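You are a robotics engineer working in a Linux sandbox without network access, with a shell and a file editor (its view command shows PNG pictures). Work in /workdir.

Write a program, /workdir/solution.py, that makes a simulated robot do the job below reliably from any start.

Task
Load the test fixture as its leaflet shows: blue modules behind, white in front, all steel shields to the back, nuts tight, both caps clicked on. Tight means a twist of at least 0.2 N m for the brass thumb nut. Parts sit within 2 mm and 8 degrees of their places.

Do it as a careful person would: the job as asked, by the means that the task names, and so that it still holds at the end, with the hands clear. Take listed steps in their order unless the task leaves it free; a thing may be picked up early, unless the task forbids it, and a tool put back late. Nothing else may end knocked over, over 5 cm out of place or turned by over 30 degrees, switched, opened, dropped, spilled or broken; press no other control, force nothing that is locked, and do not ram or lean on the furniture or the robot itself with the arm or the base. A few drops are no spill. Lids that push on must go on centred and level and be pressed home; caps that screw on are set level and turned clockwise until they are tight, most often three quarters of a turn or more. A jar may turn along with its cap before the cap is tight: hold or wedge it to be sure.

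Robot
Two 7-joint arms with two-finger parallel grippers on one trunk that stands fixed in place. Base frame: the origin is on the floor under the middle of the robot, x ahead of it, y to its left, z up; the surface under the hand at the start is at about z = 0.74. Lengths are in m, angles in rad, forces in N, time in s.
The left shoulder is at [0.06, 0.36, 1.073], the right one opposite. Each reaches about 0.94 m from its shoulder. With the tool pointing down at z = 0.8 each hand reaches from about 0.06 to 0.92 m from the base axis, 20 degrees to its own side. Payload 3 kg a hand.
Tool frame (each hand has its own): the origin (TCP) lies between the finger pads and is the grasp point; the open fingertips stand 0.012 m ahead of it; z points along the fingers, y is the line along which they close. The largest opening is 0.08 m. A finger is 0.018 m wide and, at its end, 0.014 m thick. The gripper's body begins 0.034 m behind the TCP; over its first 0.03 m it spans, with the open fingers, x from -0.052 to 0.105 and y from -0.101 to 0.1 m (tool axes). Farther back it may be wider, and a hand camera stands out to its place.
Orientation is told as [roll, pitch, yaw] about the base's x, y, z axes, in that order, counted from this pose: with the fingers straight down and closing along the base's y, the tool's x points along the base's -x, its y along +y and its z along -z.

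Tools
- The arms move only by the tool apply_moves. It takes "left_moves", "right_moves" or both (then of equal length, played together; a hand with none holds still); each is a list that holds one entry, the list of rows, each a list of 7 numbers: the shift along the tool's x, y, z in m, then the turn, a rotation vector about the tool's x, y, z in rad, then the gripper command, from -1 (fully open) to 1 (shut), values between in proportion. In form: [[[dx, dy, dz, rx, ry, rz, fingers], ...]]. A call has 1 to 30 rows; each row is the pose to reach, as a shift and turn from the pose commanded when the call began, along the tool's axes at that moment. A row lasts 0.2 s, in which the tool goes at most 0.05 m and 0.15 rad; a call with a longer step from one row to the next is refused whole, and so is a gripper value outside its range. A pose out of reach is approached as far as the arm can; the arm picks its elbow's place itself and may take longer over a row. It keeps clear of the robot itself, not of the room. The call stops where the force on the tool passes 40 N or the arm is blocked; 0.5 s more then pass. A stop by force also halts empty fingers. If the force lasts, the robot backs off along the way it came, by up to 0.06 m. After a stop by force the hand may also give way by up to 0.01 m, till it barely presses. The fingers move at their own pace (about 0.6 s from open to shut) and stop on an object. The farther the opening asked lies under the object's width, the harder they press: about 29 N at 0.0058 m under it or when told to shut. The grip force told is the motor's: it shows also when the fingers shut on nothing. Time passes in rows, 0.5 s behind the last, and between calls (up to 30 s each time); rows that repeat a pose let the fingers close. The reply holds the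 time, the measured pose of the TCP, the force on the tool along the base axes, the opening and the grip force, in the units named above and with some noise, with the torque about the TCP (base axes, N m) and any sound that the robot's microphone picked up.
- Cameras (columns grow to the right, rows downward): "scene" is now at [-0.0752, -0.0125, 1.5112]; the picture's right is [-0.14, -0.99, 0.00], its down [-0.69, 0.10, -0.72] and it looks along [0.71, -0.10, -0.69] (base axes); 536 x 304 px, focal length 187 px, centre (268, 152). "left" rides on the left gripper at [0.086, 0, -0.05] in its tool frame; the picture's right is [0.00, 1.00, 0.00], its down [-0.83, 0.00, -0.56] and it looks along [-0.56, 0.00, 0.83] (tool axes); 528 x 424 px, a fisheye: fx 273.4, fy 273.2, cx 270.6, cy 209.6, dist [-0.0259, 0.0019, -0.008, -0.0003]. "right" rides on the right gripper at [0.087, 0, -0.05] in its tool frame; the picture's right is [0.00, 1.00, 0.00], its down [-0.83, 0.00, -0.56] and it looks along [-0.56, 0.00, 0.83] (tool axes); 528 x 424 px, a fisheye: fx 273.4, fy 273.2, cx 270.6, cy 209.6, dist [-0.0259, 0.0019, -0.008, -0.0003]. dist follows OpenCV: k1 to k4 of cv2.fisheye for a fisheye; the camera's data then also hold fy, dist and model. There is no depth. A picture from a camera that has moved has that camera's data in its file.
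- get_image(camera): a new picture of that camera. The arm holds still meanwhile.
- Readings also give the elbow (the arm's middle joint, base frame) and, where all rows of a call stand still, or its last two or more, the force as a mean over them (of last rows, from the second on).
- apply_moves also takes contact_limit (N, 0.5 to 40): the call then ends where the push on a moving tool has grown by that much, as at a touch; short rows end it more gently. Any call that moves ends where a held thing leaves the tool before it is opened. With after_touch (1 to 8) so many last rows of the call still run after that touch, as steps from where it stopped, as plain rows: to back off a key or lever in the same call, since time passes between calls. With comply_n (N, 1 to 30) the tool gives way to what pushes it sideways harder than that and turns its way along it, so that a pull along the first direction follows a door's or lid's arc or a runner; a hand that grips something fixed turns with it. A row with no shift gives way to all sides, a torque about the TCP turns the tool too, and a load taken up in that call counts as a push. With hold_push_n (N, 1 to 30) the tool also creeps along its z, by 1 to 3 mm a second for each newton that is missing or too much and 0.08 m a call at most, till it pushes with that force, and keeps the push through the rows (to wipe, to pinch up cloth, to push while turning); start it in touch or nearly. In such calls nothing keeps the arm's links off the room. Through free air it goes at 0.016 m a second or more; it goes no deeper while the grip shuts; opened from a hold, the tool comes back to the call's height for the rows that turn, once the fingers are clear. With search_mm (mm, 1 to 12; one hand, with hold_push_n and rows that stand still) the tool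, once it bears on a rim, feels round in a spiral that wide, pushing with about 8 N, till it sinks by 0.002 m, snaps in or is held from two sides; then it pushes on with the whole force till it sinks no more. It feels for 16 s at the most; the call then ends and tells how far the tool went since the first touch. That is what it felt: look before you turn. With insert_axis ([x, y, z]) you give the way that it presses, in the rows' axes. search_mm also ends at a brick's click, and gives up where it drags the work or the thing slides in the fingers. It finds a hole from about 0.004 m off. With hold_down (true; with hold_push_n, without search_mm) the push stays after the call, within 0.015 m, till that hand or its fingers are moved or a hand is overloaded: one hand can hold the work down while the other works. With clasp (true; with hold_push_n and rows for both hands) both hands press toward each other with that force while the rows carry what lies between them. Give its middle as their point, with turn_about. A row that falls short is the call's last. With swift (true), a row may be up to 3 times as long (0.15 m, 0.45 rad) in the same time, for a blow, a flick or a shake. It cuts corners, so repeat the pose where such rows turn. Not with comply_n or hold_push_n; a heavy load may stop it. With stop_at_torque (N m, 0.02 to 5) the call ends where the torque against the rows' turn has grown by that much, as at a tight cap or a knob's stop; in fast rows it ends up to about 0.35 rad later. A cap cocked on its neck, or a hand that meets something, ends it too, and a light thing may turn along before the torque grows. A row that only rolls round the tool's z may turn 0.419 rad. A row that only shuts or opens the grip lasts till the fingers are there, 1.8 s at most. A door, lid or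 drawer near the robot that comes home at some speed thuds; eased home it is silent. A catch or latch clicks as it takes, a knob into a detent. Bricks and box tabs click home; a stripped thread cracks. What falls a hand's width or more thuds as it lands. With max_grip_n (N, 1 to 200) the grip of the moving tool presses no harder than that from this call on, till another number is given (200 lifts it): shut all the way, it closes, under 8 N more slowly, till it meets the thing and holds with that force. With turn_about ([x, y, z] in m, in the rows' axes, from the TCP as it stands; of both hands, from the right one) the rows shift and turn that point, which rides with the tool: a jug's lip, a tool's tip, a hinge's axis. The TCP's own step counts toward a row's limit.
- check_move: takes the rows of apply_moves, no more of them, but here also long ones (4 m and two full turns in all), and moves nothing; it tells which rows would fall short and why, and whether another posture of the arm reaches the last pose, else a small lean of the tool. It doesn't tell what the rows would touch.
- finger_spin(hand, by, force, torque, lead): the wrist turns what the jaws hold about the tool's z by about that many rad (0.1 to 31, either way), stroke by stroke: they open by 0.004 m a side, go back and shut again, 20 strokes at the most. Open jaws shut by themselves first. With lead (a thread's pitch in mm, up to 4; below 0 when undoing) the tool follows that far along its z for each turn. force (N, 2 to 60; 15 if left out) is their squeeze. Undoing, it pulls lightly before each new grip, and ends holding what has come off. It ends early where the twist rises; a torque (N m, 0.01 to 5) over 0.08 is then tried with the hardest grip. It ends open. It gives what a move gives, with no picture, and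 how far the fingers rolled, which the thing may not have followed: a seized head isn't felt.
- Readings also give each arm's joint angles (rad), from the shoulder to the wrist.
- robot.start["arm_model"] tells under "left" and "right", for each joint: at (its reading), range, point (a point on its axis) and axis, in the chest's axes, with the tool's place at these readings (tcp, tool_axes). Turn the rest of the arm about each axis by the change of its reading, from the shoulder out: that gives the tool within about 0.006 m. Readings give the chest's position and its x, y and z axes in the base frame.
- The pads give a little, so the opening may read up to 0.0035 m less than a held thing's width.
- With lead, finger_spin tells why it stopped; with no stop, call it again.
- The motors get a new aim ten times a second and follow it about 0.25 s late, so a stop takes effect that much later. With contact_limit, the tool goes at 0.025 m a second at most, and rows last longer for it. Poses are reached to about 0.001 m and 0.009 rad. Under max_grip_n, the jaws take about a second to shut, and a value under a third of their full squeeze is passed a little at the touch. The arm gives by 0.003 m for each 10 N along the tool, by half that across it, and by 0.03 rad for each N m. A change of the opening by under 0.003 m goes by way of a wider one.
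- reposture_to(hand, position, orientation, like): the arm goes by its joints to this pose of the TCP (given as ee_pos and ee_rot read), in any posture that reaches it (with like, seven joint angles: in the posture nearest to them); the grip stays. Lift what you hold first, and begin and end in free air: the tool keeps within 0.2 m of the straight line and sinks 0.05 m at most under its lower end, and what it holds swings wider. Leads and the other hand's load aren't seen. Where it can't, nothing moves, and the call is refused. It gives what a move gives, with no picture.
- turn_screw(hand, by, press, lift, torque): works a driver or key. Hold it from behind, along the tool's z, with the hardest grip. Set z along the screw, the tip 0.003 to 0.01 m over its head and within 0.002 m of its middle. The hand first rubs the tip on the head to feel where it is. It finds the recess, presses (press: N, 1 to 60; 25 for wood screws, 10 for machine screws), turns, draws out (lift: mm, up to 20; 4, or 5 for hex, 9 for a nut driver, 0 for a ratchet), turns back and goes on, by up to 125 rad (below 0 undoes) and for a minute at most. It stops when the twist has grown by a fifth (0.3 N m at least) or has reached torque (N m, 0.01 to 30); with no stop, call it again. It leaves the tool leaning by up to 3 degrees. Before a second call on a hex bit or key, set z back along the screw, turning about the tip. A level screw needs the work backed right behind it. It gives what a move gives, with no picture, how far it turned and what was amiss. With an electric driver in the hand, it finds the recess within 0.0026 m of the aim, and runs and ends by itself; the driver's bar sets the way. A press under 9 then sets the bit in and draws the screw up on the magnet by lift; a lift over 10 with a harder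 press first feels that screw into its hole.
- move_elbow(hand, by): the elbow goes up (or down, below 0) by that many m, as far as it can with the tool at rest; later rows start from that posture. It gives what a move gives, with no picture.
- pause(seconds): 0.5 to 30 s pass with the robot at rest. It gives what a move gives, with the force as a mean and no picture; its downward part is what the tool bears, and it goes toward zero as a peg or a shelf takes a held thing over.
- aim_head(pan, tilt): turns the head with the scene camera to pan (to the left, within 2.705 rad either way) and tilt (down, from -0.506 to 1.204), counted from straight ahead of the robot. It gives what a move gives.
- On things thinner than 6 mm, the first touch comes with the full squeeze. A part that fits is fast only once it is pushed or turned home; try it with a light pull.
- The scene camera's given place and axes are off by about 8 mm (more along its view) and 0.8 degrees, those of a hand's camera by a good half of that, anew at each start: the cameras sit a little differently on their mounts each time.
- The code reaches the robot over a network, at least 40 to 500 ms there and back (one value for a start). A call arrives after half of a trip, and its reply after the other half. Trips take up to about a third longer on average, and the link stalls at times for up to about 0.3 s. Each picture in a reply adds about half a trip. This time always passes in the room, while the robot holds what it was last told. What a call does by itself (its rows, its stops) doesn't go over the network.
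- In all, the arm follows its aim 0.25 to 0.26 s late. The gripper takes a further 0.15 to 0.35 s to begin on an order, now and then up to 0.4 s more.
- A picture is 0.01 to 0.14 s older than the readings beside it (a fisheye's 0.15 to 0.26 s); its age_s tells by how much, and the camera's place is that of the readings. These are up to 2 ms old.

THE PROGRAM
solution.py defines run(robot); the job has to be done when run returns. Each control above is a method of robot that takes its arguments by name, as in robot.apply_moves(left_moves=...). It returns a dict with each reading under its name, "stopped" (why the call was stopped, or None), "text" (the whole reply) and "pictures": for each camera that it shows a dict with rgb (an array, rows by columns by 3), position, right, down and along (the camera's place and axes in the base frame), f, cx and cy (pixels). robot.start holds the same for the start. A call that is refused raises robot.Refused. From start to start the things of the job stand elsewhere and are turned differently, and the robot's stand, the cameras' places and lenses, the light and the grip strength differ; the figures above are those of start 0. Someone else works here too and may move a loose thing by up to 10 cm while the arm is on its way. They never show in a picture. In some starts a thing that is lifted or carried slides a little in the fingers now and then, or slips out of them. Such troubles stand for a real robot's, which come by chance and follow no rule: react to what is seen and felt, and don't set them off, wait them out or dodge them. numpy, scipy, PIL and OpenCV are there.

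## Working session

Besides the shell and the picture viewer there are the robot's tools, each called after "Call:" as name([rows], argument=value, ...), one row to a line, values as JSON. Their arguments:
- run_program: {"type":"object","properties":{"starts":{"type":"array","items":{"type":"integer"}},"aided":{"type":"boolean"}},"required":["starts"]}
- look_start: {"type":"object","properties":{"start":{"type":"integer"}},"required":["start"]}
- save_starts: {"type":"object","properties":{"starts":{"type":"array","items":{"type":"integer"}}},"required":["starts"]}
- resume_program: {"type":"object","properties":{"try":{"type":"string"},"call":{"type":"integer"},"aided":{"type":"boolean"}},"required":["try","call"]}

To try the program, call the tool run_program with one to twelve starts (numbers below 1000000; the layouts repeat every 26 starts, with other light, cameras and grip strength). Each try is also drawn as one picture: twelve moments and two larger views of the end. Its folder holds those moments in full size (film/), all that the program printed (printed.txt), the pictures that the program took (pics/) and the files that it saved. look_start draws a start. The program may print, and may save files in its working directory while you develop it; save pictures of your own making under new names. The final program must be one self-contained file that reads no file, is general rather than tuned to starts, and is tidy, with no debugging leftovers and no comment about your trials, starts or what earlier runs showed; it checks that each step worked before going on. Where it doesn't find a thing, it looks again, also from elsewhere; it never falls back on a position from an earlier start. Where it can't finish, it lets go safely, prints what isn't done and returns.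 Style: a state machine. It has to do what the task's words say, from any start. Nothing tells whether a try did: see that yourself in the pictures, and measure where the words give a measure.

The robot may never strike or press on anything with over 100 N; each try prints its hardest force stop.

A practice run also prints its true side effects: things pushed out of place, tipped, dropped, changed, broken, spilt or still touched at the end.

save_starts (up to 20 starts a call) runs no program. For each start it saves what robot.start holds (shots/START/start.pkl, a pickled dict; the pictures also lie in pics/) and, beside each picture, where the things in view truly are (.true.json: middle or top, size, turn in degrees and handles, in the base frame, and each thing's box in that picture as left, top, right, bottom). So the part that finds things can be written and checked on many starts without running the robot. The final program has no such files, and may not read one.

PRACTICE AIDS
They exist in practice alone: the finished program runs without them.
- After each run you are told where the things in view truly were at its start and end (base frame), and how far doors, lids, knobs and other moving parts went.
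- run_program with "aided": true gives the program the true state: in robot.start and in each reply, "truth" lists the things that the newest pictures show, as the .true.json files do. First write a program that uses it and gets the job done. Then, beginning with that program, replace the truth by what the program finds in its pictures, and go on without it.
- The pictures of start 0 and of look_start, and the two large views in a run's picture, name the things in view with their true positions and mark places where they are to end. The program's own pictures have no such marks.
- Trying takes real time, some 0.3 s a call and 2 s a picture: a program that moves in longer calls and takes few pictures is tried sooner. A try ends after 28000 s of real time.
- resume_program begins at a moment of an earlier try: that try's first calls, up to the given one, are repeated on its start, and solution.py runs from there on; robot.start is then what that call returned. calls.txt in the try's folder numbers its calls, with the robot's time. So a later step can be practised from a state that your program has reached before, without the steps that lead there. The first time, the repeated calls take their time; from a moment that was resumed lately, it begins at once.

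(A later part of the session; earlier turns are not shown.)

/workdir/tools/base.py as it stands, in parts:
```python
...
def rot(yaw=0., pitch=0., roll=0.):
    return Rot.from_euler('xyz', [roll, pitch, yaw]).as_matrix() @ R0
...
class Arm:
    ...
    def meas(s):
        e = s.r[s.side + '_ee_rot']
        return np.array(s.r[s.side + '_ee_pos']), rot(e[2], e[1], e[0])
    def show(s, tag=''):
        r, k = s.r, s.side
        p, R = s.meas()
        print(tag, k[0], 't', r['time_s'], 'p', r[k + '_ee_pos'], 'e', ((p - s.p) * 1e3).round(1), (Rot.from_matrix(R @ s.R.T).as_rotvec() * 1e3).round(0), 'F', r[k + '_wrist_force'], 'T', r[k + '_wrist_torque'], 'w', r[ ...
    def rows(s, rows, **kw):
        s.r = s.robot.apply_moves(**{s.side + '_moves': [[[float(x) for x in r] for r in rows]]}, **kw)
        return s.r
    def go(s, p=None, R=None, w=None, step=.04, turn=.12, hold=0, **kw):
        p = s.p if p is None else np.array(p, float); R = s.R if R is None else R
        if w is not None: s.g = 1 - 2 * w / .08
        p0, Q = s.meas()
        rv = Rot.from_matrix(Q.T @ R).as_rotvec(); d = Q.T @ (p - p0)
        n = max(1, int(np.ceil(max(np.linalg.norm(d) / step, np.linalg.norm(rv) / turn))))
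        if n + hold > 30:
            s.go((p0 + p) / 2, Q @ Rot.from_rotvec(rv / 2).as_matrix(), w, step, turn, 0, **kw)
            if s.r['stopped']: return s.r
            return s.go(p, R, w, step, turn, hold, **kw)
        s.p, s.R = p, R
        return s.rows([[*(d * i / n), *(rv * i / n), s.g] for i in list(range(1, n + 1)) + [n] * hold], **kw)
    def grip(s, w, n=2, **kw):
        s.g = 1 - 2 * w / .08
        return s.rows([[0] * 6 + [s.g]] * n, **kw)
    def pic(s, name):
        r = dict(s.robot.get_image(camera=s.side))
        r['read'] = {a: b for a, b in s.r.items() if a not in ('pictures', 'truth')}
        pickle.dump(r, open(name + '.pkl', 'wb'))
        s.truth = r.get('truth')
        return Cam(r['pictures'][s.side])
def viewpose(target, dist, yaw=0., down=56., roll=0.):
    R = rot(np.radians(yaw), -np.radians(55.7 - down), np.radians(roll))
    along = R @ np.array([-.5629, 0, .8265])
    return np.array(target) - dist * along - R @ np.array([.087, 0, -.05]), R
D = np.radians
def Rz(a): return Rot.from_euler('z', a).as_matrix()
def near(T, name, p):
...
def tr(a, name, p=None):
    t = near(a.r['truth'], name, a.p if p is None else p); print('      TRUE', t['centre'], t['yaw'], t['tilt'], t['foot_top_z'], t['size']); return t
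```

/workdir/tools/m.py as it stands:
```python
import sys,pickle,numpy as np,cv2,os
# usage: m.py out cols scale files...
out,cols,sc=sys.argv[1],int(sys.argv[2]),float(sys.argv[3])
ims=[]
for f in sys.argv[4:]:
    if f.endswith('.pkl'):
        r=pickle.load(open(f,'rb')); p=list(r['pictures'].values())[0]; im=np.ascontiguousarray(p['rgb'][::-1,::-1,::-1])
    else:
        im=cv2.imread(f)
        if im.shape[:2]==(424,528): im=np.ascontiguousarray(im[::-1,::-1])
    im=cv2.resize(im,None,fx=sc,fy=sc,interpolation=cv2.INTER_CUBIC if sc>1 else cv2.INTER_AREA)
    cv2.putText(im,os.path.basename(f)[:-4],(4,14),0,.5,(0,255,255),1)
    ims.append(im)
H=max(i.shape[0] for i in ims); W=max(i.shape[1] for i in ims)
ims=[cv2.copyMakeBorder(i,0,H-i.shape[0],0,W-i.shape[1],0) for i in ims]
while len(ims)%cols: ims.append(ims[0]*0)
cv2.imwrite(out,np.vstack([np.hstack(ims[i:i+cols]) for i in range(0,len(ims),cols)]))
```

```bash
cd /workdir; python3 - <<'E'
s=open('tools/base.py').read()
a=s.index('    def go(s'); b=s.index('    def grip(s')
s=s[:a]+'''    n = 0
    def go(s, p=None, R=None, w=None, step=.04, turn=.12, hold=0, **kw):
        p = s.p if p is None else np.array(p, float); R = s.R if R is None else R
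        if w is not None: s.g = 1 - 2 * w / .08
        p0, Q = s.c if s.n else s.meas()
        rv = Rot.from_matrix(Q.T @ R).as_rotvec(); d = Q.T @ (p - p0)
        n = max(1, int(np.ceil(max(np.linalg.norm(d) / step, np.linalg.norm(rv) / turn))))
        if n + hold > 30:
            s.go((p0 + p) / 2, Q @ Rot.from_rotvec(rv / 2).as_matrix(), w, step, turn, 0, **kw)
            if s.r['stopped']: return s.r
            return s.go(p, R, w, step, turn, hold, **kw)
        s.p, s.R = p, R
        s.rows([[*(d * i / n), *(rv * i / n), s.g] for i in list(range(1, n + 1)) + [n] * hold], **kw)
        pm, Rm = s.meas(); e = Rot.from_matrix(R.T @ Rm).as_rotvec()
        if s.r['stopped'] or 'hold_push_n' in kw or 'comply_n' in kw or np.linalg.norm(pm - p) > .002 or np.linalg.norm(e) > .015: s.n = 0
        else:
            s.n += 1; k = 1 / (s.n + 1); s.c = p + k * (pm - p), R @ Rot.from_rotvec(k * e).as_matrix()
        return s.r
    def fine(s, p, R=None):
        s.go(p, R)
        for k in range(3):
            pm, Rm = s.meas(); d = pm - s.p; e = Rot.from_matrix(Rm @ s.R.T).as_rotvec()
            d *= abs(d) > .0006; e *= abs(e) > .0055
            if not d.any() and not e.any(): break
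            if s.n: s.c = s.p + .6 * d, Rot.from_rotvec(.6 * e).as_matrix() @ s.R
            s.go()
'''+s[b:]
open('tools/base.py','w').write(s)
E
cat tools/base.py > solution.py; cat >> solution.py <<'E'
XF, XB, YC = .7772, .8498, -.0505
Z = np.array([0, 0, 1.])
def run(robot):
    r = Arm(robot, 'right'); l = Arm(robot, 'left')
    l.go(*viewpose([.8, .03, .77], .2, -50, 35), hold=1); l.show(); r.r = l.r
    for at, X, pitch in [([.81, -.39], XB, 16), ([.9, -.29], XF, 20)]:
        t = tr(r, 'nest', at); Y = Rz(D(t['yaw'] + 90)); R = rot(0, -D(pitch))
        off = np.array([-.001, -.122, .0145])
        p = np.array(t['centre']) + Y @ off; p[2] = .763
        r.go(p + .06 * Z, Y @ R, w=.036); r.fine(p + .02 * Z); r.go(p, step=.004, contact_limit=4); r.show('down')
        r.grip(0); r.show('shut'); pg, Rg = r.meas(); t = tr(r, 'nest', at)
        off = Y.T @ (pg - (np.array(t['centre']) + Y @ [0, -.122, 0])); off[1] = 0; off[2] = pg[2] - .74
        r.go(p + .07 * Z, step=.01)
        q = np.array([X, YC - .122, .752]) + off
        r.go(q + [0, -.15, .058], R, step=.02); r.go(q + .058 * Z, R, step=.02); r.fine(q + .047 * Z); r.show('above'); tr(r, 'nest', [X, YC]); l.pic('n%d_l' % pitch); r.pic('n%d_r' % pitch)
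        for h in (.038, .03, .015, -.002):
            r.go(q + h * Z, step=.003, contact_limit=8); r.show(h); tr(r, 'nest', [X, YC])
        r.grip(.034); r.go(q + .07 * Z); tr(r, 'nest', [X, YC])
    r.go(*viewpose([.8, -.07, .77], .18, 20, 56), hold=1); r.pic('nests')
E
```

```text
(no output)
```

Call:
run_program(starts=[0], aided=true)

```text
start 0: the program ran to its end; ended at 58 s after 43 calls; force stops 0; side effects: none; picture: runs/010_start0/film.png
truly, at the start (base frame, m): nest bar middle [0.898, -0.289, 0.749], turned -91.0 degrees; contact bar middle [0.728, -0.381, 0.746], turned -93.0 degrees; blue sensor module middle [0.86, 0.316, 0.748], turned -99.0 degrees; blue sensor module middle [0.854, 0.275, 0.748], turned -99.0 degrees; blue sensor module middle [0.847, 0.235, 0.748], turned -99.0 degrees; blue sensor module middle [0.84, 0.195, 0.748], turned -99.0 degrees; blue sensor module middle [0.834, 0.154, 0.748], turned -99.0 degrees; nest bar middle [0.81, -0.393, 0.749], turned -100.0 degrees; contact bar middle [0.639, -0.344, 0.746], turned -96.0 degrees; white sensor module middle [0.809, 0.324, 0.748], turned 81.0 degrees; white sensor module middle [0.802, 0.284, 0.748], turned 81.0 degrees; white sensor module middle [0.796, 0.244, 0.748], turned 81.0 degrees; white sensor module middle [0.789, 0.203, 0.748], turned 81.0 degrees; white sensor module middle [0.782, 0.163, 0.748], turned 81.0 degrees; brass thumb nut middle [0.618, 0.29, 0.747], turned -90.0 degrees; brass thumb nut middle [0.591, 0.151, 0.747], turned -123.0 degrees
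truly, at the end (base frame, m): nest bar middle [0.778, -0.05, 0.763], turned -90.0 degrees; contact bar middle [0.728, -0.381, 0.746], turned -93.0 degrees; blue sensor module middle [0.86, 0.316, 0.748], turned -99.0 degrees; blue sensor module middle [0.854, 0.275, 0.748], turned -99.0 degrees; blue sensor module middle [0.847, 0.235, 0.748], turned -99.0 degrees; blue sensor module middle [0.84, 0.195, 0.748], turned -99.0 degrees; blue sensor module middle [0.834, 0.154, 0.748], turned -99.0 degrees; nest bar middle [0.83, -0.081, 0.763], turned -91.0 degrees; contact bar middle [0.639, -0.344, 0.746], turned -96.0 degrees; white sensor module middle [0.809, 0.324, 0.748], turned 81.0 degrees; white sensor module middle [0.802, 0.284, 0.748], turned 81.0 degrees; white sensor module middle [0.796, 0.244, 0.748], turned 81.0 degrees; white sensor module middle [0.789, 0.203, 0.748], turned 81.0 degrees; white sensor module middle [0.782, 0.163, 0.748], turned 81.0 degrees; brass thumb nut middle [0.618, 0.29, 0.747], turned -90.0 degrees; brass thumb nut middle [0.591, 0.151, 0.747], turned -123.0 degrees

-0.002 r t 28.0 p [0.8499, -0.1744, 0.8293] e [ 1.8 -1.9 56. ] [-7.  2.  5.] F [-1.1, 0.9, 0.6] T [0.04, 0.0, -0.01] w 0.0002 g 22.1 stopped in row 3 (right hand): the force on the tool changed by as much as was asked; the commanded pose now lies on the row's line, as far along as the tool got 
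      TRUE [0.849, -0.07, 0.786] -87.0 10 [0.754, 0.818] [0.268, 0.034, 0.017]
      TRUE [0.848, -0.088, 0.788] -87.0 11 [0.754, 0.821] [0.268, 0.034, 0.017]
      TRUE [0.898, -0.289, 0.749] -91.0 0 [0.74, 0.757] [0.268, 0.034, 0.017]
down r t 35.2 p [0.8956, -0.4116, 0.7625] e [ 0.7 -0.6 -0.5] [4. 0. 2.] F [0.6, 0.6, 0.7] T [0.04, -0.03, -0.02] w 0.0361 g 0.0  
shut r t 36.6 p [0.8959, -0.4104, 0.7629] e [ 1.   0.6 -0.1] [4. 0. 2.] F [-0.2, 1.7, 2.5] T [0.03, 0.09, 0.02] w 0.0235 g 29.0  
      TRUE [0.898, -0.288, 0.749] -91.0 0 [0.74, 0.758] [0.268, 0.034, 0.017]
above r t 45.9 p [0.7775, -0.1727, 0.8218] e [ 0.3 -0.2 -0.1] [-0. -4. -4.] F [-0.3, 0.1, -1.7] T [-0.27, 0.01, 0.03] w 0.0235 g 29.0  
      TRUE [0.778, -0.051, 0.807] -90.0 1 [0.798, 0.817] [0.268, 0.034, 0.017]
0.038 r t 47.7 p [0.7774, -0.1723, 0.8155] e [0.2 0.2 2.6] [ 1.  0. -2.] F [-1.2, 0.8, -1.9] T [-0.29, 0.02, 0.01] w 0.0235 g 28.6 stopped in row 3 (right hand): the force on the tool changed by as much as was asked; the commanded pose now lies on the row's line, as far along as the tool got 
      TRUE [0.778, -0.05, 0.801] -90.0 0 [0.791, 0.81] [0.268, 0.034, 0.017]
0.03 r t 49.0 p [0.7778, -0.1722, 0.8158] e [ 0.6  0.3 10.9] [ 2.  0. -1.] F [-2.7, -0.3, -0.2] T [-0.13, 0.06, 0.32] w 0.0241 g 28.8 stopped in row 3 (right hand): the force on the tool changed by as much as was asked; the commanded pose now lies on the row's line, as far along as the tool got 
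      TRUE [0.778, -0.05, 0.801] -90.0 0 [0.791, 0.81] [0.268, 0.034, 0.017]
0.015 r t 51.4 p [0.7774, -0.1728, 0.7885] e [ 0.2 -0.3 -1.4] [-0. -2. -2.] F [-0.1, -0.5, -2.3] T [-0.23, -0.02, -0.03] w 0.0236 g 28.6  
      TRUE [0.778, -0.051, 0.773] -90.0 1 [0.763, 0.783] [0.268, 0.034, 0.017]
-0.002 r t 53.2 p [0.7775, -0.1721, 0.7772] e [0.3 0.4 4.3] [ 5. -2. -2.] F [0.9, -0.8, -2.5] T [-0.22, 0.05, 0.0] w 0.0236 g 28.4 stopped in row 6 (right hand): the force on the tool changed by as much as was asked; the commanded pose now lies on the row's line, as far along as the tool got 
      TRUE [0.778, -0.05, 0.763] -90.0 0 [0.754, 0.772] [0.268, 0.034, 0.017]
      TRUE [0.778, -0.05, 0.763] -90.0 0 [0.754, 0.771] [0.268, 0.034, 0.017]
```

```bash
cd /workdir; d=$(ls -d runs/* | tail -1); head -16 $d/printed.txt; cd $d; python3 ../../tools/m.py ../../view/a.png 3 1 n*.pkl
```

```text
 l t 2.4 p [0.7597, 0.0795, 0.869] e [ 1.3 -0.1  0.2] [1. 4. 1.] F [0.3, 0.3, -0.6] T [0.0, -0.01, 0.03] w 0.08 g 0.1  
      TRUE [0.81, -0.393, 0.749] -100.0 0 [0.74, 0.757] [0.268, 0.034, 0.017]
down r t 10.4 p [0.7874, -0.5127, 0.7635] e [-0.4  0.3  0.5] [-1.  5.  3.] F [1.0, 0.4, -0.1] T [0.0, 0.02, -0.01] w 0.0361 g 0.1  
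shut r t 11.8 p [0.7872, -0.5125, 0.7633] e [-0.6  0.5  0.3] [-3.  4.  5.] F [-1.3, -0.4, 0.0] T [-0.21, 0.07, -0.05] w 0.0236 g 29.1  
      TRUE [0.81, -0.393, 0.749] -100.0 0 [0.74, 0.757] [0.268, 0.034, 0.017]
above r t 22.3 p [0.8479, -0.1744, 0.8257] e [-0.2 -1.9  3.4] [-9. -4.  5.] F [-6.6, -4.5, 22.7] T [-0.34, 0.19, 0.02] w 0.0002 g 22.8  
      TRUE [0.849, -0.068, 0.802] -87.0 7 [0.789, 0.816] [0.268, 0.034, 0.017]
0.038 r t 24.0 p [0.8494, -0.1727, 0.8291] e [ 1.3 -0.2 15.8] [-7. -2.  7.] F [-2.5, 1.5, 7.4] T [-0.06, 0.08, 0.03] w 0.0002 g 21.7 stopped in row 4 (right hand): the force on the tool changed by as much as was asked; the commanded pose now lies on the row's line, as far along as the tool got 
      TRUE [0.85, -0.07, 0.786] -87.0 10 [0.754, 0.818] [0.268, 0.034, 0.017]
0.03 r t 25.4 p [0.8503, -0.1735, 0.8292] e [ 2.2 -1.  23.9] [-7.  2.  5.] F [-0.6, 2.3, 2.9] T [0.01, 0.0, 0.01] w 0.0002 g 22.3 stopped in row 4 (right hand): the force on the tool changed by as much as was asked; the commanded pose now lies on the row's line, as far along as the tool got 
      TRUE [0.85, -0.07, 0.786] -87.0 10 [0.754, 0.818] [0.268, 0.034, 0.017]
0.015 r t 26.7 p [0.8495, -0.1746, 0.8293] e [ 1.4 -2.1 39. ] [-7.  2.  5.] F [0.0, -0.5, 2.1] T [-0.04, 0.0, -0.01] w 0.0002 g 21.6 stopped in row 4 (right hand): the force on the tool changed by as much as was asked; the commanded pose now lies on the row's line, as far along as the tool got 
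      TRUE [0.849, -0.07, 0.786] -87.0 10 [0.754, 0.818] [0.268, 0.034, 0.017]
-0.002 r t 28.0 p [0.8499, -0.1744, 0.8293] e [ 1.8 -1.9 56. ] [-7.  2.  5.] F [-1.1, 0.9, 0.6] T [0.04, 0.0, -0.01] w 0.0002 g 22.1 stopped in row 3 (right hand): the force on the tool changed by as much as was asked; the commanded pose now lies on the row's line, as far along as the tool got 
      TRUE [0.849, -0.07, 0.786] -87.0 10 [0.754, 0.818] [0.268, 0.034, 0.017]
      TRUE [0.848, -0.088, 0.788] -87.0 11 [0.754, 0.821] [0.268, 0.034, 0.017]
```

View /workdir/view/a.png

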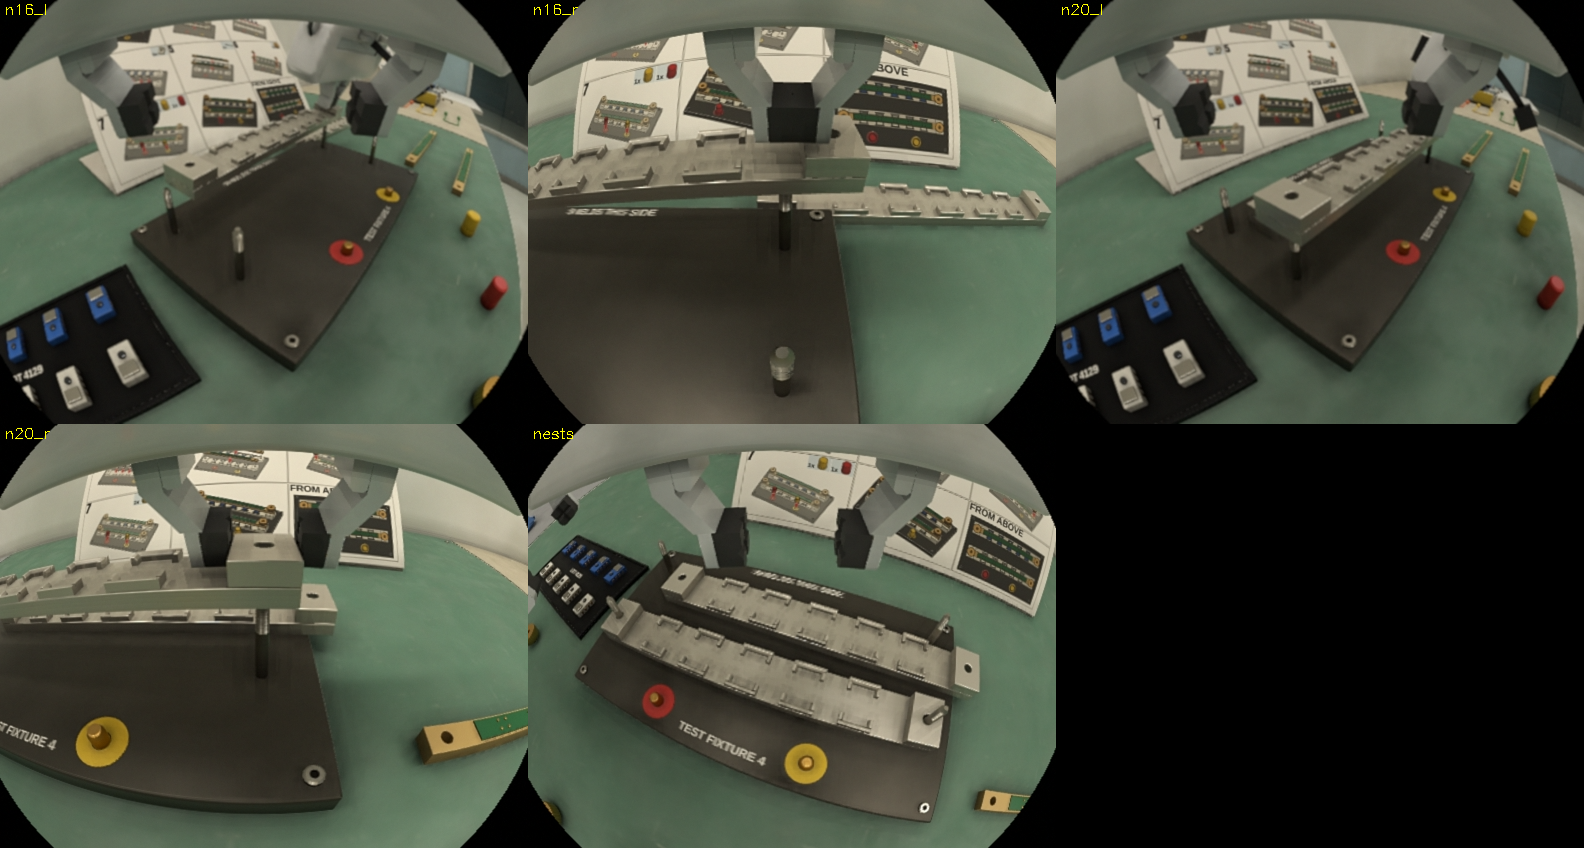

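```bash
cd /workdir; python3 - <<'E'
s=open('solution.py').read()
s=s.replace("r.go(p + .07 * Z, step=.01)","r.go(p + .07 * Z, step=.01); r.show('up'); tr(r, 'nest', at); r.pic('up%d' % pitch)")
s=s.replace("r.go(q + [0, -.15, .058], R, step=.02); r.go(q + .058 * Z, R, step=.02);","r.go(q + [0, -.15, .058], R, step=.02); r.show('c1'); tr(r, 'nest', [X, YC - .15]); r.pic('c%d' % pitch); r.go(q + .058 * Z, R, step=.02); r.show('c2'); tr(r, 'nest', [X, YC]);")
s=s.replace(", ([.9, -.29], XF, 20)","").replace("        for h in (.038","        return\n        for h in (.038")
open('solution.py','w').write(s)
E
```

```text
(no output)
```

Call:
run_program(starts=[0], aided=true)

```text
start 0: the program ran to its end; ended at 23 s after 18 calls; force stops 0; side effects: none; picture: runs/011_start0/film.png
truly, at the start (base frame, m): nest bar middle [0.898, -0.289, 0.749], turned -91.0 degrees; contact bar middle [0.728, -0.381, 0.746], turned -93.0 degrees; blue sensor module middle [0.86, 0.316, 0.748], turned -99.0 degrees; blue sensor module middle [0.854, 0.275, 0.748], turned -99.0 degrees; blue sensor module middle [0.847, 0.235, 0.748], turned -99.0 degrees; blue sensor module middle [0.84, 0.195, 0.748], turned -99.0 degrees; blue sensor module middle [0.834, 0.154, 0.748], turned -99.0 degrees; nest bar middle [0.81, -0.393, 0.749], turned -100.0 degrees; contact bar middle [0.639, -0.344, 0.746], turned -96.0 degrees; white sensor module middle [0.809, 0.324, 0.748], turned 81.0 degrees; white sensor module middle [0.802, 0.284, 0.748], turned 81.0 degrees; white sensor module middle [0.796, 0.244, 0.748], turned 81.0 degrees; white sensor module middle [0.789, 0.203, 0.748], turned 81.0 degrees; white sensor module middle [0.782, 0.163, 0.748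], turned 81.0 degrees; brass thumb nut middle [0.618, 0.29, 0.747], turned -90.0 degrees; brass thumb nut middle [0.591, 0.151, 0.747], turned -123.0 degrees
truly, at the end (base frame, m): nest bar middle [0.898, -0.289, 0.749], turned -91.0 degrees; contact bar middle [0.728, -0.381, 0.746], turned -93.0 degrees; blue sensor module middle [0.854, 0.275, 0.748], turned -99.0 degrees; blue sensor module middle [0.847, 0.235, 0.748], turned -99.0 degrees; blue sensor module middle [0.84, 0.195, 0.748], turned -99.0 degrees; blue sensor module middle [0.834, 0.154, 0.748], turned -99.0 degrees; nest bar middle [0.804, -0.263, 0.766], turned -76.0 degrees; contact bar middle [0.639, -0.344, 0.746], turned -96.0 degrees; white sensor module middle [0.796, 0.244, 0.748], turned 81.0 degrees; white sensor module middle [0.789, 0.203, 0.748], turned 81.0 degrees; white sensor module middle [0.782, 0.163, 0.748], turned 81.0 degrees; brass thumb nut middle [0.586, 0.06, 0.747], turned -65.0 degrees; red coding cap middle [0.6, -0.031, 0.752], turned -111.0 degrees; yellow coding cap middle [0.632, -0.125, 0.752], turned -120.0 degrees; fixture leaflet middle [1.064, -0.139, 0.873], turned -91.0 degrees; flat module tray middle [0.821, 0.239, 0.743], turned -99.0 degrees
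 l t 2.4 p [0.7601, 0.0789, 0.8683] e [ 1.7 -0.7 -0.5] [1. 3. 6.] F [0.2, 0.3, -0.7] T [0.0, -0.01, 0.03] w 0.08 g 0.1  
      TRUE [0.81, -0.393, 0.749] -100.0 0 [0.74, 0.757] [0.268, 0.034, 0.017]
down r t 9.5 p [0.7868, -0.5141, 0.7622] e [-1.  -1.1 -0.8] [ 4. -3. -2.] F [-0.3, -0.1, 0.0] T [0.0, -0.03, 0.02] w 0.0361 g 0.0  
shut r t 10.9 p [0.7869, -0.5136, 0.7624] e [-0.9 -0.6 -0.6] [-7. -3. -2.] F [0.4, -1.3, -0.2] T [-0.21, 0.05, -0.03] w 0.0238 g 29.3  
      TRUE [0.81, -0.394, 0.749] -100.0 0 [0.74, 0.757] [0.268, 0.034, 0.017]
up r t 13.2 p [0.787, -0.5126, 0.833] e [-0.8  0.4  0. ] [ 3. -2. -0.] F [0.0, 0.4, -2.1] T [-0.29, 0.06, -0.01] w 0.0238 g 28.4  
      TRUE [0.81, -0.393, 0.82] -100.0 0 [0.81, 0.83] [0.268, 0.034, 0.017]
c1 r t 16.4 p [0.8463, -0.3232, 0.8325] e [-1.5 -0.7  0.1] [-2. -2.  1.] F [-0.1, -0.3, -0.2] T [-0.04, -0.03, 0.02] w 0.0001 g 22.3 stopped in row 10 (right hand): the held thing left the tool; the commanded pose is now the measured one 
      TRUE [0.804, -0.263, 0.766] -76.0 91 [0.74, 0.793] [0.268, 0.034, 0.017]
c2 r t 18.8 p [0.8488, -0.1717, 0.8316] e [ 1.   0.8 -0.8] [-3.  0.  1.] F [-0.6, -0.2, -0.1] T [-0.01, 0.01, -0.03] w 0.0001 g 22.1  
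      TRUE [0.804, -0.263, 0.766] -76.0 91 [0.74, 0.793] [0.268, 0.034, 0.017]
above r t 22.2 p [0.8471, -0.1723, 0.8214] e [-0.7  0.2  0. ] [-2. -2.  1.] F [-0.9, 0.2, 0.4] T [-0.03, 0.01, -0.05] w 0.0001 g 22.0  
      TRUE [0.804, -0.263, 0.766] -76.0 91 [0.74, 0.793] [0.268, 0.034, 0.017]
```

```bash
cd /workdir; cat tools/base.py > solution.py; cat >> solution.py <<'E'
Z = np.array([0, 0, 1.])
def run(robot):
    r = Arm(robot, 'right')
    at = [.81, -.39]
    for s, R, z, w, dx in [(.122, rot(0, -D(16)), .763, .036, -.001), (.057, rot(D(90)), .7535, .044, 0)]:
        t = tr(r, 'nest', at); Y = Rz(D(t['yaw'] + 90))
        p = np.array(t['centre']) + Y @ [dx, -s, 0]; p[2] = z
        r.go(p + .06 * Z, Y @ R, w=w); r.fine(p + .02 * Z); r.go(p, step=.004, contact_limit=4)
        r.grip(0, max_grip_n=200); r.show('shut')
        r.go(p + .012 * Z, step=.004)
        for k in range(2):
            for d in ([0, -.08, .012], [0, 0, .012]):
                r.go(p + Y @ d, step=.04); print('shake', r.r['right_width'], r.r['stopped']); tr(r, 'nest', at)
        for f in (24, 20, 16, 13, 10, 7):
            r.grip(0, max_grip_n=f, n=8); print(f, r.r['right_width'], r.r['right_grip_force']); t = tr(r, 'nest', at)
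            if t['foot_top_z'][0] < .741: break
        r.go(p, step=.004, contact_limit=4); r.grip(w); r.go(p + .06 * Z)
E
```

```text
(no output)
```

Call:
run_program(starts=[0,1,2], aided=true)

```text
start 0: the program ran to its end; ended at 59 s after 37 calls; force stops 0; side effects: none; picture: runs/012_start0/film.png
truly, at the start (base frame, m): nest bar middle [0.898, -0.289, 0.749], turned -91.0 degrees; contact bar middle [0.728, -0.381, 0.746], turned -93.0 degrees; blue sensor module middle [0.86, 0.316, 0.748], turned -99.0 degrees; blue sensor module middle [0.854, 0.275, 0.748], turned -99.0 degrees; blue sensor module middle [0.847, 0.235, 0.748], turned -99.0 degrees; blue sensor module middle [0.84, 0.195, 0.748], turned -99.0 degrees; blue sensor module middle [0.834, 0.154, 0.748], turned -99.0 degrees; nest bar middle [0.81, -0.393, 0.749], turned -100.0 degrees; contact bar middle [0.639, -0.344, 0.746], turned -96.0 degrees; white sensor module middle [0.809, 0.324, 0.748], turned 81.0 degrees; white sensor module middle [0.802, 0.284, 0.748], turned 81.0 degrees; white sensor module middle [0.796, 0.244, 0.748], turned 81.0 degrees; white sensor module middle [0.789, 0.203, 0.748], turned 81.0 degrees; white sensor module middle [0.782, 0.163, 0.748], turned 81.0 degrees; brass thumb nut middle [0.618, 0.29, 0.747], turned -90.0 degrees; brass thumb nut middle [0.591, 0.151, 0.747], turned -123.0 degrees
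truly, at the end (base frame, m): nest bar middle [0.898, -0.289, 0.749], turned -91.0 degrees; contact bar middle [0.728, -0.381, 0.746], turned -93.0 degrees; blue sensor module middle [0.86, 0.316, 0.748], turned -99.0 degrees; blue sensor module middle [0.854, 0.275, 0.748], turned -99.0 degrees; blue sensor module middle [0.847, 0.235, 0.748], turned -99.0 degrees; blue sensor module middle [0.84, 0.195, 0.748], turned -99.0 degrees; blue sensor module middle [0.834, 0.154, 0.748], turned -99.0 degrees; nest bar middle [0.813, -0.391, 0.749], turned -100.0 degrees; contact bar middle [0.639, -0.344, 0.746], turned -96.0 degrees; white sensor module middle [0.809, 0.324, 0.748], turned 81.0 degrees; white sensor module middle [0.802, 0.284, 0.748], turned 81.0 degrees; white sensor module middle [0.796, 0.244, 0.748], turned 81.0 degrees; white sensor module middle [0.789, 0.203, 0.748], turned 81.0 degrees; white sensor module middle [0.782, 0.163, 0.748], turned 81.0 degrees; brass thumb nut middle [0.618, 0.29, 0.747], turned -90.0 degrees; brass thumb nut middle [0.591, 0.151, 0.747], turned -123.0 degrees
      TRUE [0.81, -0.393, 0.749] -100.0 0 [0.74, 0.757] [0.268, 0.034, 0.017]
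shut r t 9.1 p [0.7865, -0.5129, 0.7632] e [-1.3  0.1  0.2] [-2. -1. -1.] F [-0.6, -0.8, 0.8] T [-0.27, 0.1, 0.0] w 0.0235 g 29.1  
shake 0.0235 None
      TRUE [0.797, -0.47, 0.761] -100.0 0 [0.752, 0.77] [0.268, 0.034, 0.017]
shake 0.0235 None
      TRUE [0.809, -0.392, 0.761] -100.0 0 [0.752, 0.77] [0.268, 0.034, 0.017]
shake 0.0235 None
      TRUE [0.798, -0.471, 0.762] -100.0 0 [0.753, 0.77] [0.268, 0.034, 0.017]
shake 0.0235 None
      TRUE [0.811, -0.393, 0.761] -100.0 0 [0.752, 0.77] [0.268, 0.034, 0.017]
24 0.0235 28.7
      TRUE [0.811, -0.392, 0.761] -100.0 0 [0.752, 0.77] [0.268, 0.034, 0.017]
20 0.024 17.4
      TRUE [0.812, -0.393, 0.758] -100.0 1 [0.746, 0.77] [0.268, 0.034, 0.017]
16 0.024 17.3
      TRUE [0.812, -0.393, 0.758] -100.0 1 [0.746, 0.77] [0.268, 0.034, 0.017]
13 0.024 11.7
      TRUE [0.812, -0.393, 0.755] -100.0 3 [0.74, 0.769] [0.268, 0.034, 0.017]
      TRUE [0.812, -0.392, 0.749] -100.0 0 [0.74, 0.757] [0.268, 0.034, 0.017]
shut r t 39.6 p [0.8026, -0.4489, 0.7534] e [ 0.5 -0.8 -0.1] [0. 0. 2.] F [1.5, 0.0, 0.4] T [0.03, 0.05, 0.01] w 0.0338 g 29.6  
shake 0.0338 None
      TRUE [0.797, -0.472, 0.759] -100.0 0 [0.75, 0.768] [0.268, 0.034, 0.017]
shake 0.0338 None
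      TRUE [0.812, -0.391, 0.762] -100.0 0 [0.753, 0.771] [0.268, 0.034, 0.017]
shake 0.0338 None
      TRUE [0.799, -0.471, 0.761] -100.0 0 [0.752, 0.77] [0.268, 0.034, 0.017]
shake 0.0338 None
      TRUE [0.812, -0.393, 0.761] -100.0 0 [0.752, 0.77] [0.268, 0.034, 0.017]
24 0.0338 29.1
      TRUE [0.813, -0.392, 0.76] -100.0 0 [0.751, 0.769] [0.268, 0.034, 0.017]
20 0.0335 17.7
      TRUE [0.812, -0.392, 0.76] -100.0 0 [0.751, 0.769] [0.268, 0.034, 0.017]
16 0.0335 17.5
      TRUE [0.812, -0.392, 0.76] -100.0 0 [0.751, 0.769] [0.268, 0.034, 0.017]
13 0.0335 11.3
      TRUE [0.813, -0.391, 0.757] -100.0 4 [0.74, 0.774] [0.268, 0.034, 0.017]

start 1: the program ran to its end; ended at 50 s after 33 calls; force stops 0; side effects: none; picture: runs/012_start1/film.png
truly, at the start (base frame, m): nest bar middle [0.901, -0.251, 0.749], turned -91.0 degrees; contact bar middle [0.743, -0.383, 0.746], turned -98.0 degrees; blue sensor module middle [0.841, 0.377, 0.748], turned -96.0 degrees; blue sensor module middle [0.837, 0.336, 0.748], turned -96.0 degrees; blue sensor module middle [0.832, 0.296, 0.748], turned -96.0 degrees; blue sensor module middle [0.828, 0.255, 0.748], turned -96.0 degrees; blue sensor module middle [0.824, 0.214, 0.748], turned -96.0 degrees; nest bar middle [0.828, -0.371, 0.749], turned -93.0 degrees; contact bar middle [0.676, -0.282, 0.746], turned -94.0 degrees; white sensor module middle [0.789, 0.382, 0.748], turned 84.0 degrees; white sensor module middle [0.785, 0.342, 0.748], turned 84.0 degrees; white sensor module middle [0.781, 0.301, 0.748], turned 84.0 degrees; white sensor module middle [0.776, 0.26, 0.748], turned 84.0 degrees; white sensor module middle [0.772, 0.219, 0.748], turned 84.0 degrees; brass thumb nut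 middle [0.592, 0.275, 0.747], turned -94.0 degrees; brass thumb nut middle [0.656, 0.146, 0.747], turned -55.0 degrees
truly, at the end (base frame, m): nest bar middle [0.901, -0.251, 0.749], turned -91.0 degrees; contact bar middle [0.743, -0.383, 0.746], turned -98.0 degrees; blue sensor module middle [0.841, 0.377, 0.748], turned -96.0 degrees; blue sensor module middle [0.837, 0.336, 0.748], turned -96.0 degrees; blue sensor module middle [0.832, 0.296, 0.748], turned -96.0 degrees; blue sensor module middle [0.828, 0.255, 0.748], turned -96.0 degrees; blue sensor module middle [0.824, 0.214, 0.748], turned -96.0 degrees; nest bar middle [0.827, -0.372, 0.749], turned -93.0 degrees; contact bar middle [0.676, -0.282, 0.746], turned -94.0 degrees; white sensor module middle [0.789, 0.382, 0.748], turned 84.0 degrees; white sensor module middle [0.785, 0.342, 0.748], turned 84.0 degrees; white sensor module middle [0.781, 0.301, 0.748], turned 84.0 degrees; white sensor module middle [0.776, 0.26, 0.748], turned 84.0 degrees; white sensor module middle [0.772, 0.219, 0.748], turned 84.0 degrees; brass thumb nut middle [0.592, 0.275, 0.747], turned -94.0 degrees; brass thumb nut middle [0.656, 0.146, 0.747], turned -55.0 degrees
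      TRUE [0.828, -0.371, 0.749] -93.0 0 [0.74, 0.757] [0.268, 0.034, 0.017]
shut r t 9.4 p [0.8201, -0.4924, 0.7627] e [-0.5  0.4 -0.3] [-1.  0.  3.] F [0.6, -0.4, -0.3] T [-0.28, 0.07, -0.01] w 0.0238 g 36.6  
shake 0.0238 None
      TRUE [0.825, -0.452, 0.763] -93.0 0 [0.754, 0.772] [0.268, 0.034, 0.017]
shake 0.0238 None
      TRUE [0.829, -0.373, 0.761] -93.0 0 [0.752, 0.77] [0.268, 0.034, 0.017]
shake 0.0238 None
      TRUE [0.825, -0.449, 0.762] -93.0 0 [0.753, 0.772] [0.268, 0.034, 0.017]
shake 0.0238 None
      TRUE [0.827, -0.374, 0.76] -93.0 0 [0.751, 0.769] [0.268, 0.034, 0.017]
24 0.0241 22.1
      TRUE [0.827, -0.373, 0.758] -93.0 1 [0.747, 0.769] [0.268, 0.034, 0.017]
20 0.0241 22.6
      TRUE [0.827, -0.373, 0.758] -93.0 1 [0.747, 0.769] [0.268, 0.034, 0.017]
16 0.0242 15.7
      TRUE [0.828, -0.373, 0.754] -93.0 2 [0.74, 0.768] [0.268, 0.034, 0.017]
      TRUE [0.828, -0.371, 0.749] -93.0 0 [0.74, 0.757] [0.268, 0.034, 0.017]
shut r t 32.3 p [0.825, -0.428, 0.7539] e [-0.  -0.1  0.4] [ 2. -0. -3.] F [-0.3, -0.4, -0.7] T [0.04, -0.01, 0.03] w 0.0339 g 37.0  
shake 0.0339 None
      TRUE [0.824, -0.451, 0.76] -93.0 0 [0.752, 0.769] [0.268, 0.034, 0.017]
shake 0.0339 None
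      TRUE [0.827, -0.372, 0.761] -93.0 0 [0.752, 0.77] [0.268, 0.034, 0.017]
shake 0.0339 None
      TRUE [0.827, -0.452, 0.761] -93.0 0 [0.752, 0.77] [0.268, 0.034, 0.017]
shake 0.0339 None
      TRUE [0.825, -0.372, 0.76] -93.0 0 [0.751, 0.769] [0.268, 0.034, 0.017]
24 0.034 23.0
      TRUE [0.825, -0.371, 0.76] -93.0 0 [0.751, 0.769] [0.268, 0.034, 0.017]
20 0.034 22.2
      TRUE [0.825, -0.371, 0.76] -93.0 0 [0.751, 0.769] [0.268, 0.034, 0.017]
16 0.0339 14.9
      TRUE [0.826, -0.371, 0.757] -93.0 3 [0.74, 0.773] [0.268, 0.034, 0.017]

start 2: the program ran to its end; ended at 54 s after 35 calls; force stops 0; side effects: none; picture: runs/012_start2/film.png
truly, at the start (base frame, m): nest bar middle [0.913, -0.402, 0.749], turned -84.0 degrees; contact bar middle [0.628, -0.356, 0.746], turned -94.0 degrees; blue sensor module middle [0.839, 0.366, 0.748], turned -95.0 degrees; blue sensor module middle [0.835, 0.325, 0.748], turned -95.0 degrees; blue sensor module middle [0.831, 0.285, 0.748], turned -95.0 degrees; blue sensor module middle [0.827, 0.244, 0.748], turned -95.0 degrees; blue sensor module middle [0.823, 0.203, 0.748], turned -95.0 degrees; nest bar middle [0.802, -0.36, 0.749], turned -84.0 degrees; contact bar middle [0.698, -0.337, 0.746], turned -89.0 degrees; white sensor module middle [0.787, 0.371, 0.748], turned 85.0 degrees; white sensor module middle [0.783, 0.33, 0.748], turned 85.0 degrees; white sensor module middle [0.779, 0.29, 0.748], turned 85.0 degrees; white sensor module middle [0.775, 0.249, 0.748], turned 85.0 degrees; white sensor module middle [0.772, 0.208, 0.748], turned 85.0 degrees; brass thumb nut middle [0.588, 0.235, 0.747], turned -86.0 degrees; brass thumb nut middle [0.651, 0.229, 0.747], turned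 -114.0 degrees
truly, at the end (base frame, m): nest bar middle [0.913, -0.402, 0.749], turned -84.0 degrees; contact bar middle [0.628, -0.356, 0.746], turned -94.0 degrees; blue sensor module middle [0.839, 0.366, 0.748], turned -95.0 degrees; blue sensor module middle [0.835, 0.325, 0.748], turned -95.0 degrees; blue sensor module middle [0.831, 0.285, 0.748], turned -95.0 degrees; blue sensor module middle [0.827, 0.244, 0.748], turned -95.0 degrees; blue sensor module middle [0.823, 0.203, 0.748], turned -95.0 degrees; nest bar middle [0.802, -0.359, 0.749], turned -84.0 degrees; contact bar middle [0.698, -0.337, 0.746], turned -89.0 degrees; white sensor module middle [0.787, 0.371, 0.748], turned 85.0 degrees; white sensor module middle [0.783, 0.33, 0.748], turned 85.0 degrees; white sensor module middle [0.779, 0.29, 0.748], turned 85.0 degrees; white sensor module middle [0.775, 0.249, 0.748], turned 85.0 degrees; white sensor module middle [0.772, 0.208, 0.748], turned 85.0 degrees; brass thumb nut middle [0.588, 0.235, 0.747], turned -86.0 degrees; brass thumb nut middle [0.651, 0.229, 0.747], turned -114.0 degrees
      TRUE [0.802, -0.36, 0.749] -84.0 0 [0.74, 0.757] [0.268, 0.034, 0.017]
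shut r t 8.9 p [0.8135, -0.4814, 0.7625] e [-0.3  0.  -0.5] [ 1.  5. -0.] F [0.3, 0.0, -0.5] T [0.04, 0.04, 0.08] w 0.0238 g 21.5  
shake 0.0238 None
      TRUE [0.81, -0.439, 0.761] -84.0 0 [0.752, 0.77] [0.268, 0.034, 0.017]
shake 0.0238 None
      TRUE [0.803, -0.359, 0.76] -84.0 0 [0.75, 0.769] [0.268, 0.034, 0.017]
shake 0.0238 None
      TRUE [0.811, -0.439, 0.76] -84.0 1 [0.751, 0.769] [0.268, 0.034, 0.017]
shake 0.0238 None
      TRUE [0.801, -0.359, 0.761] -84.0 0 [0.751, 0.77] [0.268, 0.034, 0.017]
24 0.0238 21.7
      TRUE [0.801, -0.358, 0.76] -84.0 0 [0.751, 0.77] [0.268, 0.034, 0.017]
20 0.0238 21.7
      TRUE [0.801, -0.358, 0.76] -84.0 0 [0.751, 0.77] [0.268, 0.034, 0.017]
16 0.024 13.6
      TRUE [0.802, -0.359, 0.755] -84.0 3 [0.74, 0.771] [0.268, 0.034, 0.017]
      TRUE [0.802, -0.36, 0.749] -84.0 0 [0.74, 0.757] [0.268, 0.034, 0.017]
shut r t 33.9 p [0.8077, -0.4178, 0.7537] e [-0.3 -1.1  0.2] [ 0. -2. -2.] F [0.1, 0.1, 0.3] T [-0.21, -0.05, 0.0] w 0.0339 g 22.0  
shake 0.0339 None
      TRUE [0.809, -0.437, 0.76] -84.0 0 [0.751, 0.769] [0.268, 0.034, 0.017]
shake 0.0339 None
      TRUE [0.801, -0.359, 0.761] -84.0 0 [0.752, 0.77] [0.268, 0.034, 0.017]
shake 0.0339 None
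      TRUE [0.81, -0.438, 0.76] -84.0 0 [0.751, 0.769] [0.268, 0.034, 0.017]
shake 0.0339 None
      TRUE [0.801, -0.359, 0.76] -84.0 0 [0.75, 0.769] [0.268, 0.034, 0.017]
24 0.0339 22.5
      TRUE [0.801, -0.358, 0.76] -84.0 0 [0.751, 0.769] [0.268, 0.034, 0.017]
20 0.0339 22.5
      TRUE [0.801, -0.358, 0.76] -84.0 0 [0.751, 0.769] [0.268, 0.034, 0.017]
16 0.0342 13.2
      TRUE [0.801, -0.358, 0.76] -84.0 1 [0.749, 0.77] [0.268, 0.034, 0.017]
13 0.0342 13.6
      TRUE [0.801, -0.358, 0.76] -84.0 1 [0.749, 0.771] [0.268, 0.034, 0.017]
10 0.0342 11.1
      TRUE [0.801, -0.358, 0.757] -84.0 3 [0.74, 0.773] [0.268, 0.034, 0.017]
```

```bash
cd /workdir; cat tools/base.py > solution.py; cat >> solution.py <<'E'
XF, XB, YC, ZP = .7778, .8498, -.0503, .754
Z = np.array([0, 0, 1.])
import sys
def run(robot):
    sys.stdout = open('log.txt', 'w', buffering=1)
    r = Arm(robot, 'right'); l = Arm(robot, 'left')
    for at, X, pitch in [([.81, -.39], XB, 16), ([.9, -.29], XF, 22)]:
        t = tr(r, 'nest', at); Y = Rz(D(t['yaw'] + 90)); R = rot(0, -D(pitch))
        p = np.array(t['centre']) + Y @ [-.001, -.122, 0]; p[2] = .763
        r.go(p + .06 * Z, Y @ R, w=.036); r.fine(p + .02 * Z); r.go(p, step=.004, contact_limit=4)
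        r.grip(0); pg, Rg = r.meas(); t = tr(r, 'nest', at)
        off = Y.T @ (pg - (np.array(t['centre']) + Y @ [0, -.122, 0])); off[1] = 0; off[2] = pg[2] - .74
        r.go(p + .07 * Z, step=.01)
        q = np.array([X, YC - .122, ZP]) + off
        r.go(q + .058 * Z, R, step=.02); r.fine(q + .047 * Z); r.show('above'); tr(r, 'nest', [X, YC])
        r.go(q - .0005 * Z, step=.003); r.show('in'); tr(r, 'nest', [X, YC])
        r.grip(.034); r.go(q + .07 * Z); tr(r, 'nest', [X, YC])
    r.go([.62, -.35, .9], rot()); l.r = r.r
    def move(a, name, at, to, yaw, pitch, tag, flip=0):
        t = tr(a, name, at); y0 = (t['yaw'] + 180) % 180 - 90; R = rot(D(y0), -D(pitch))
        dz = .0015 + .012 * np.cos(D(pitch)) + .009 * np.sin(D(pitch))
        p = np.array(t['centre']); p[2] = t['foot_top_z'][0] + dz
        a.go([p[0], p[1], .83], R, w=.026); a.fine(p + .015 * Z); a.pic(tag + 'a'); a.go(p, step=.004, contact_limit=4)
        a.grip(0); a.show('shut'); pg, Rg = a.meas(); t = tr(a, name, at)
        off = Rz(D(y0)).T @ (pg - t['centre']); off[1] = 0; off[2] = pg[2] - t['foot_top_z'][0]
        a.go([p[0], p[1], .825], step=.02); q = np.array(to) + Rz(D(yaw)) @ off
        a.go([q[0], q[1], .825], rot(D(yaw), -D(pitch))); a.fine(q + .007 * Z); a.show('above'); tr(a, name); a.pic(tag + 'b')
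        a.go(q - .002 * Z, step=.002, contact_limit=4); a.show('in'); tr(a, name)
        a.grip(.024); a.go([q[0], q[1], .83]); tr(a, name)
    S = [.735, .045, ZP]
    move(l, 'blue', [.82, .2], [XB, YC + .076, ZP + .008], 0, 28, 'm0')
    for k, pitch in ((1, 30), (0, 24)):
        l.r = robot.pause(seconds=.5)
        move(l, 'blue', [.82, .2], S, 0, 12, 's%d' % k); l.go([.7, .3, .9]); r.r = l.r
        move(r, 'blue', S, [XB, YC + .038 * k, ZP + .008], 0, pitch, 'm%d' % (2 - k)); r.go([.7, -.3, .9])
    l.r = r.r
    move(l, 'white', [.77, .2], S, -180, 0, 'w0'); l.go([.7, .3, .9], rot(D(-90))); l.go(R=rot()); r.r = l.r
    move(r, 'white', S, [XF, YC, ZP + .008], 0, 10, 'w1'); r.go([.7, -.3, .9])
    for at, X, th in [([.74, -.38], XB, 10), ([.67, -.28], XF, 0)]:
        s = .095 if th else .019
        t = tr(r, 'contact', at); Y = Rz(D(t['yaw'] + 90)); R = Rot.from_euler('y', -D(th)).as_matrix() @ rot(D(90))
        p = np.array(t['centre']) + Y @ [0, -s, 0]; p[2] = .7535 + .022 * np.sin(D(th)); p[:2] -= (Y @ R)[:2, 2] * .009
        r.go(p + .06 * Z, Y @ R, w=.026); r.fine(p + .02 * Z); r.go(p, step=.004, contact_limit=4)
        r.grip(0); r.show('shut'); pg, Rg = r.meas(); t = tr(r, 'contact', at)
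        off = Y.T @ (pg - t['centre']); off[2] = pg[2] - .74; off[0] = -R[0, 2] * .009
        r.go(p + .07 * Z, step=.01)
        q = np.array([X, YC, ZP + .017]) + off
        r.go(q + .04 * Z, R, step=.02); r.fine(q + .03 * Z); r.show('above'); tr(r, 'contact', [X, YC]); r.pic('c%d' % th)
        for h in (.02, .01, -.002):
            r.go(q + h * Z, step=.003, contact_limit=8); r.show(h); tr(r, 'contact', [X, YC])
        r.grip(.024); r.go(q + .07 * Z); tr(r, 'contact', [X, YC])
    r.go(*viewpose([.8, -.07, .77], .18, 20, 56), w=.08, hold=1); r.pic('done')
    r.go([.62, -.35, .9], rot())
E
```

```text
(no output)
```

Call:
run_program(starts=[1], aided=true)

```text
start 1: the program ran to its end; ended at 247 s after 188 calls; force stops 0; side effects: none; picture: runs/013_start1/film.png
truly, at the start (base frame, m): nest bar middle [0.901, -0.251, 0.749], turned -91.0 degrees; contact bar middle [0.743, -0.383, 0.746], turned -98.0 degrees; blue sensor module middle [0.841, 0.377, 0.748], turned -96.0 degrees; blue sensor module middle [0.837, 0.336, 0.748], turned -96.0 degrees; blue sensor module middle [0.832, 0.296, 0.748], turned -96.0 degrees; blue sensor module middle [0.828, 0.255, 0.748], turned -96.0 degrees; blue sensor module middle [0.824, 0.214, 0.748], turned -96.0 degrees; nest bar middle [0.828, -0.371, 0.749], turned -93.0 degrees; contact bar middle [0.676, -0.282, 0.746], turned -94.0 degrees; white sensor module middle [0.789, 0.382, 0.748], turned 84.0 degrees; white sensor module middle [0.785, 0.342, 0.748], turned 84.0 degrees; white sensor module middle [0.781, 0.301, 0.748], turned 84.0 degrees; white sensor module middle [0.776, 0.26, 0.748], turned 84.0 degrees; white sensor module middle [0.772, 0.219, 0.748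], turned 84.0 degrees; brass thumb nut middle [0.592, 0.275, 0.747], turned -94.0 degrees; brass thumb nut middle [0.656, 0.146, 0.747], turned -55.0 degrees
truly, at the end (base frame, m): nest bar middle [0.777, -0.05, 0.763], turned -90.0 degrees; contact bar middle [0.85, -0.05, 0.777], turned -90.0 degrees; blue sensor module middle [0.841, 0.377, 0.748], turned -96.0 degrees; blue sensor module middle [0.837, 0.336, 0.748], turned -96.0 degrees; blue sensor module middle [0.85, -0.05, 0.766], turned -90.0 degrees; blue sensor module middle [0.85, -0.011, 0.766], turned -90.0 degrees; blue sensor module middle [0.85, 0.026, 0.766], turned -89.0 degrees; nest bar middle [0.85, -0.05, 0.763], turned -90.0 degrees; contact bar middle [0.777, -0.05, 0.778], turned -90.0 degrees; white sensor module middle [0.781, 0.301, 0.748], turned 84.0 degrees; white sensor module middle [0.776, 0.26, 0.748], turned 84.0 degrees; white sensor module middle [0.779, -0.05, 0.768], turned -88.0 degrees; brass thumb nut middle [0.592, 0.275, 0.747], turned -94.0 degrees; brass thumb nut middle [0.656, 0.146, 0.747], turned -55.0 degrees; brass thumb nut middle [0.7, 0.207, 0.747], turned -71.0 degrees; brass thumb nut middle [0.745, 0.147, 0.747], turned -112.0 degrees
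```

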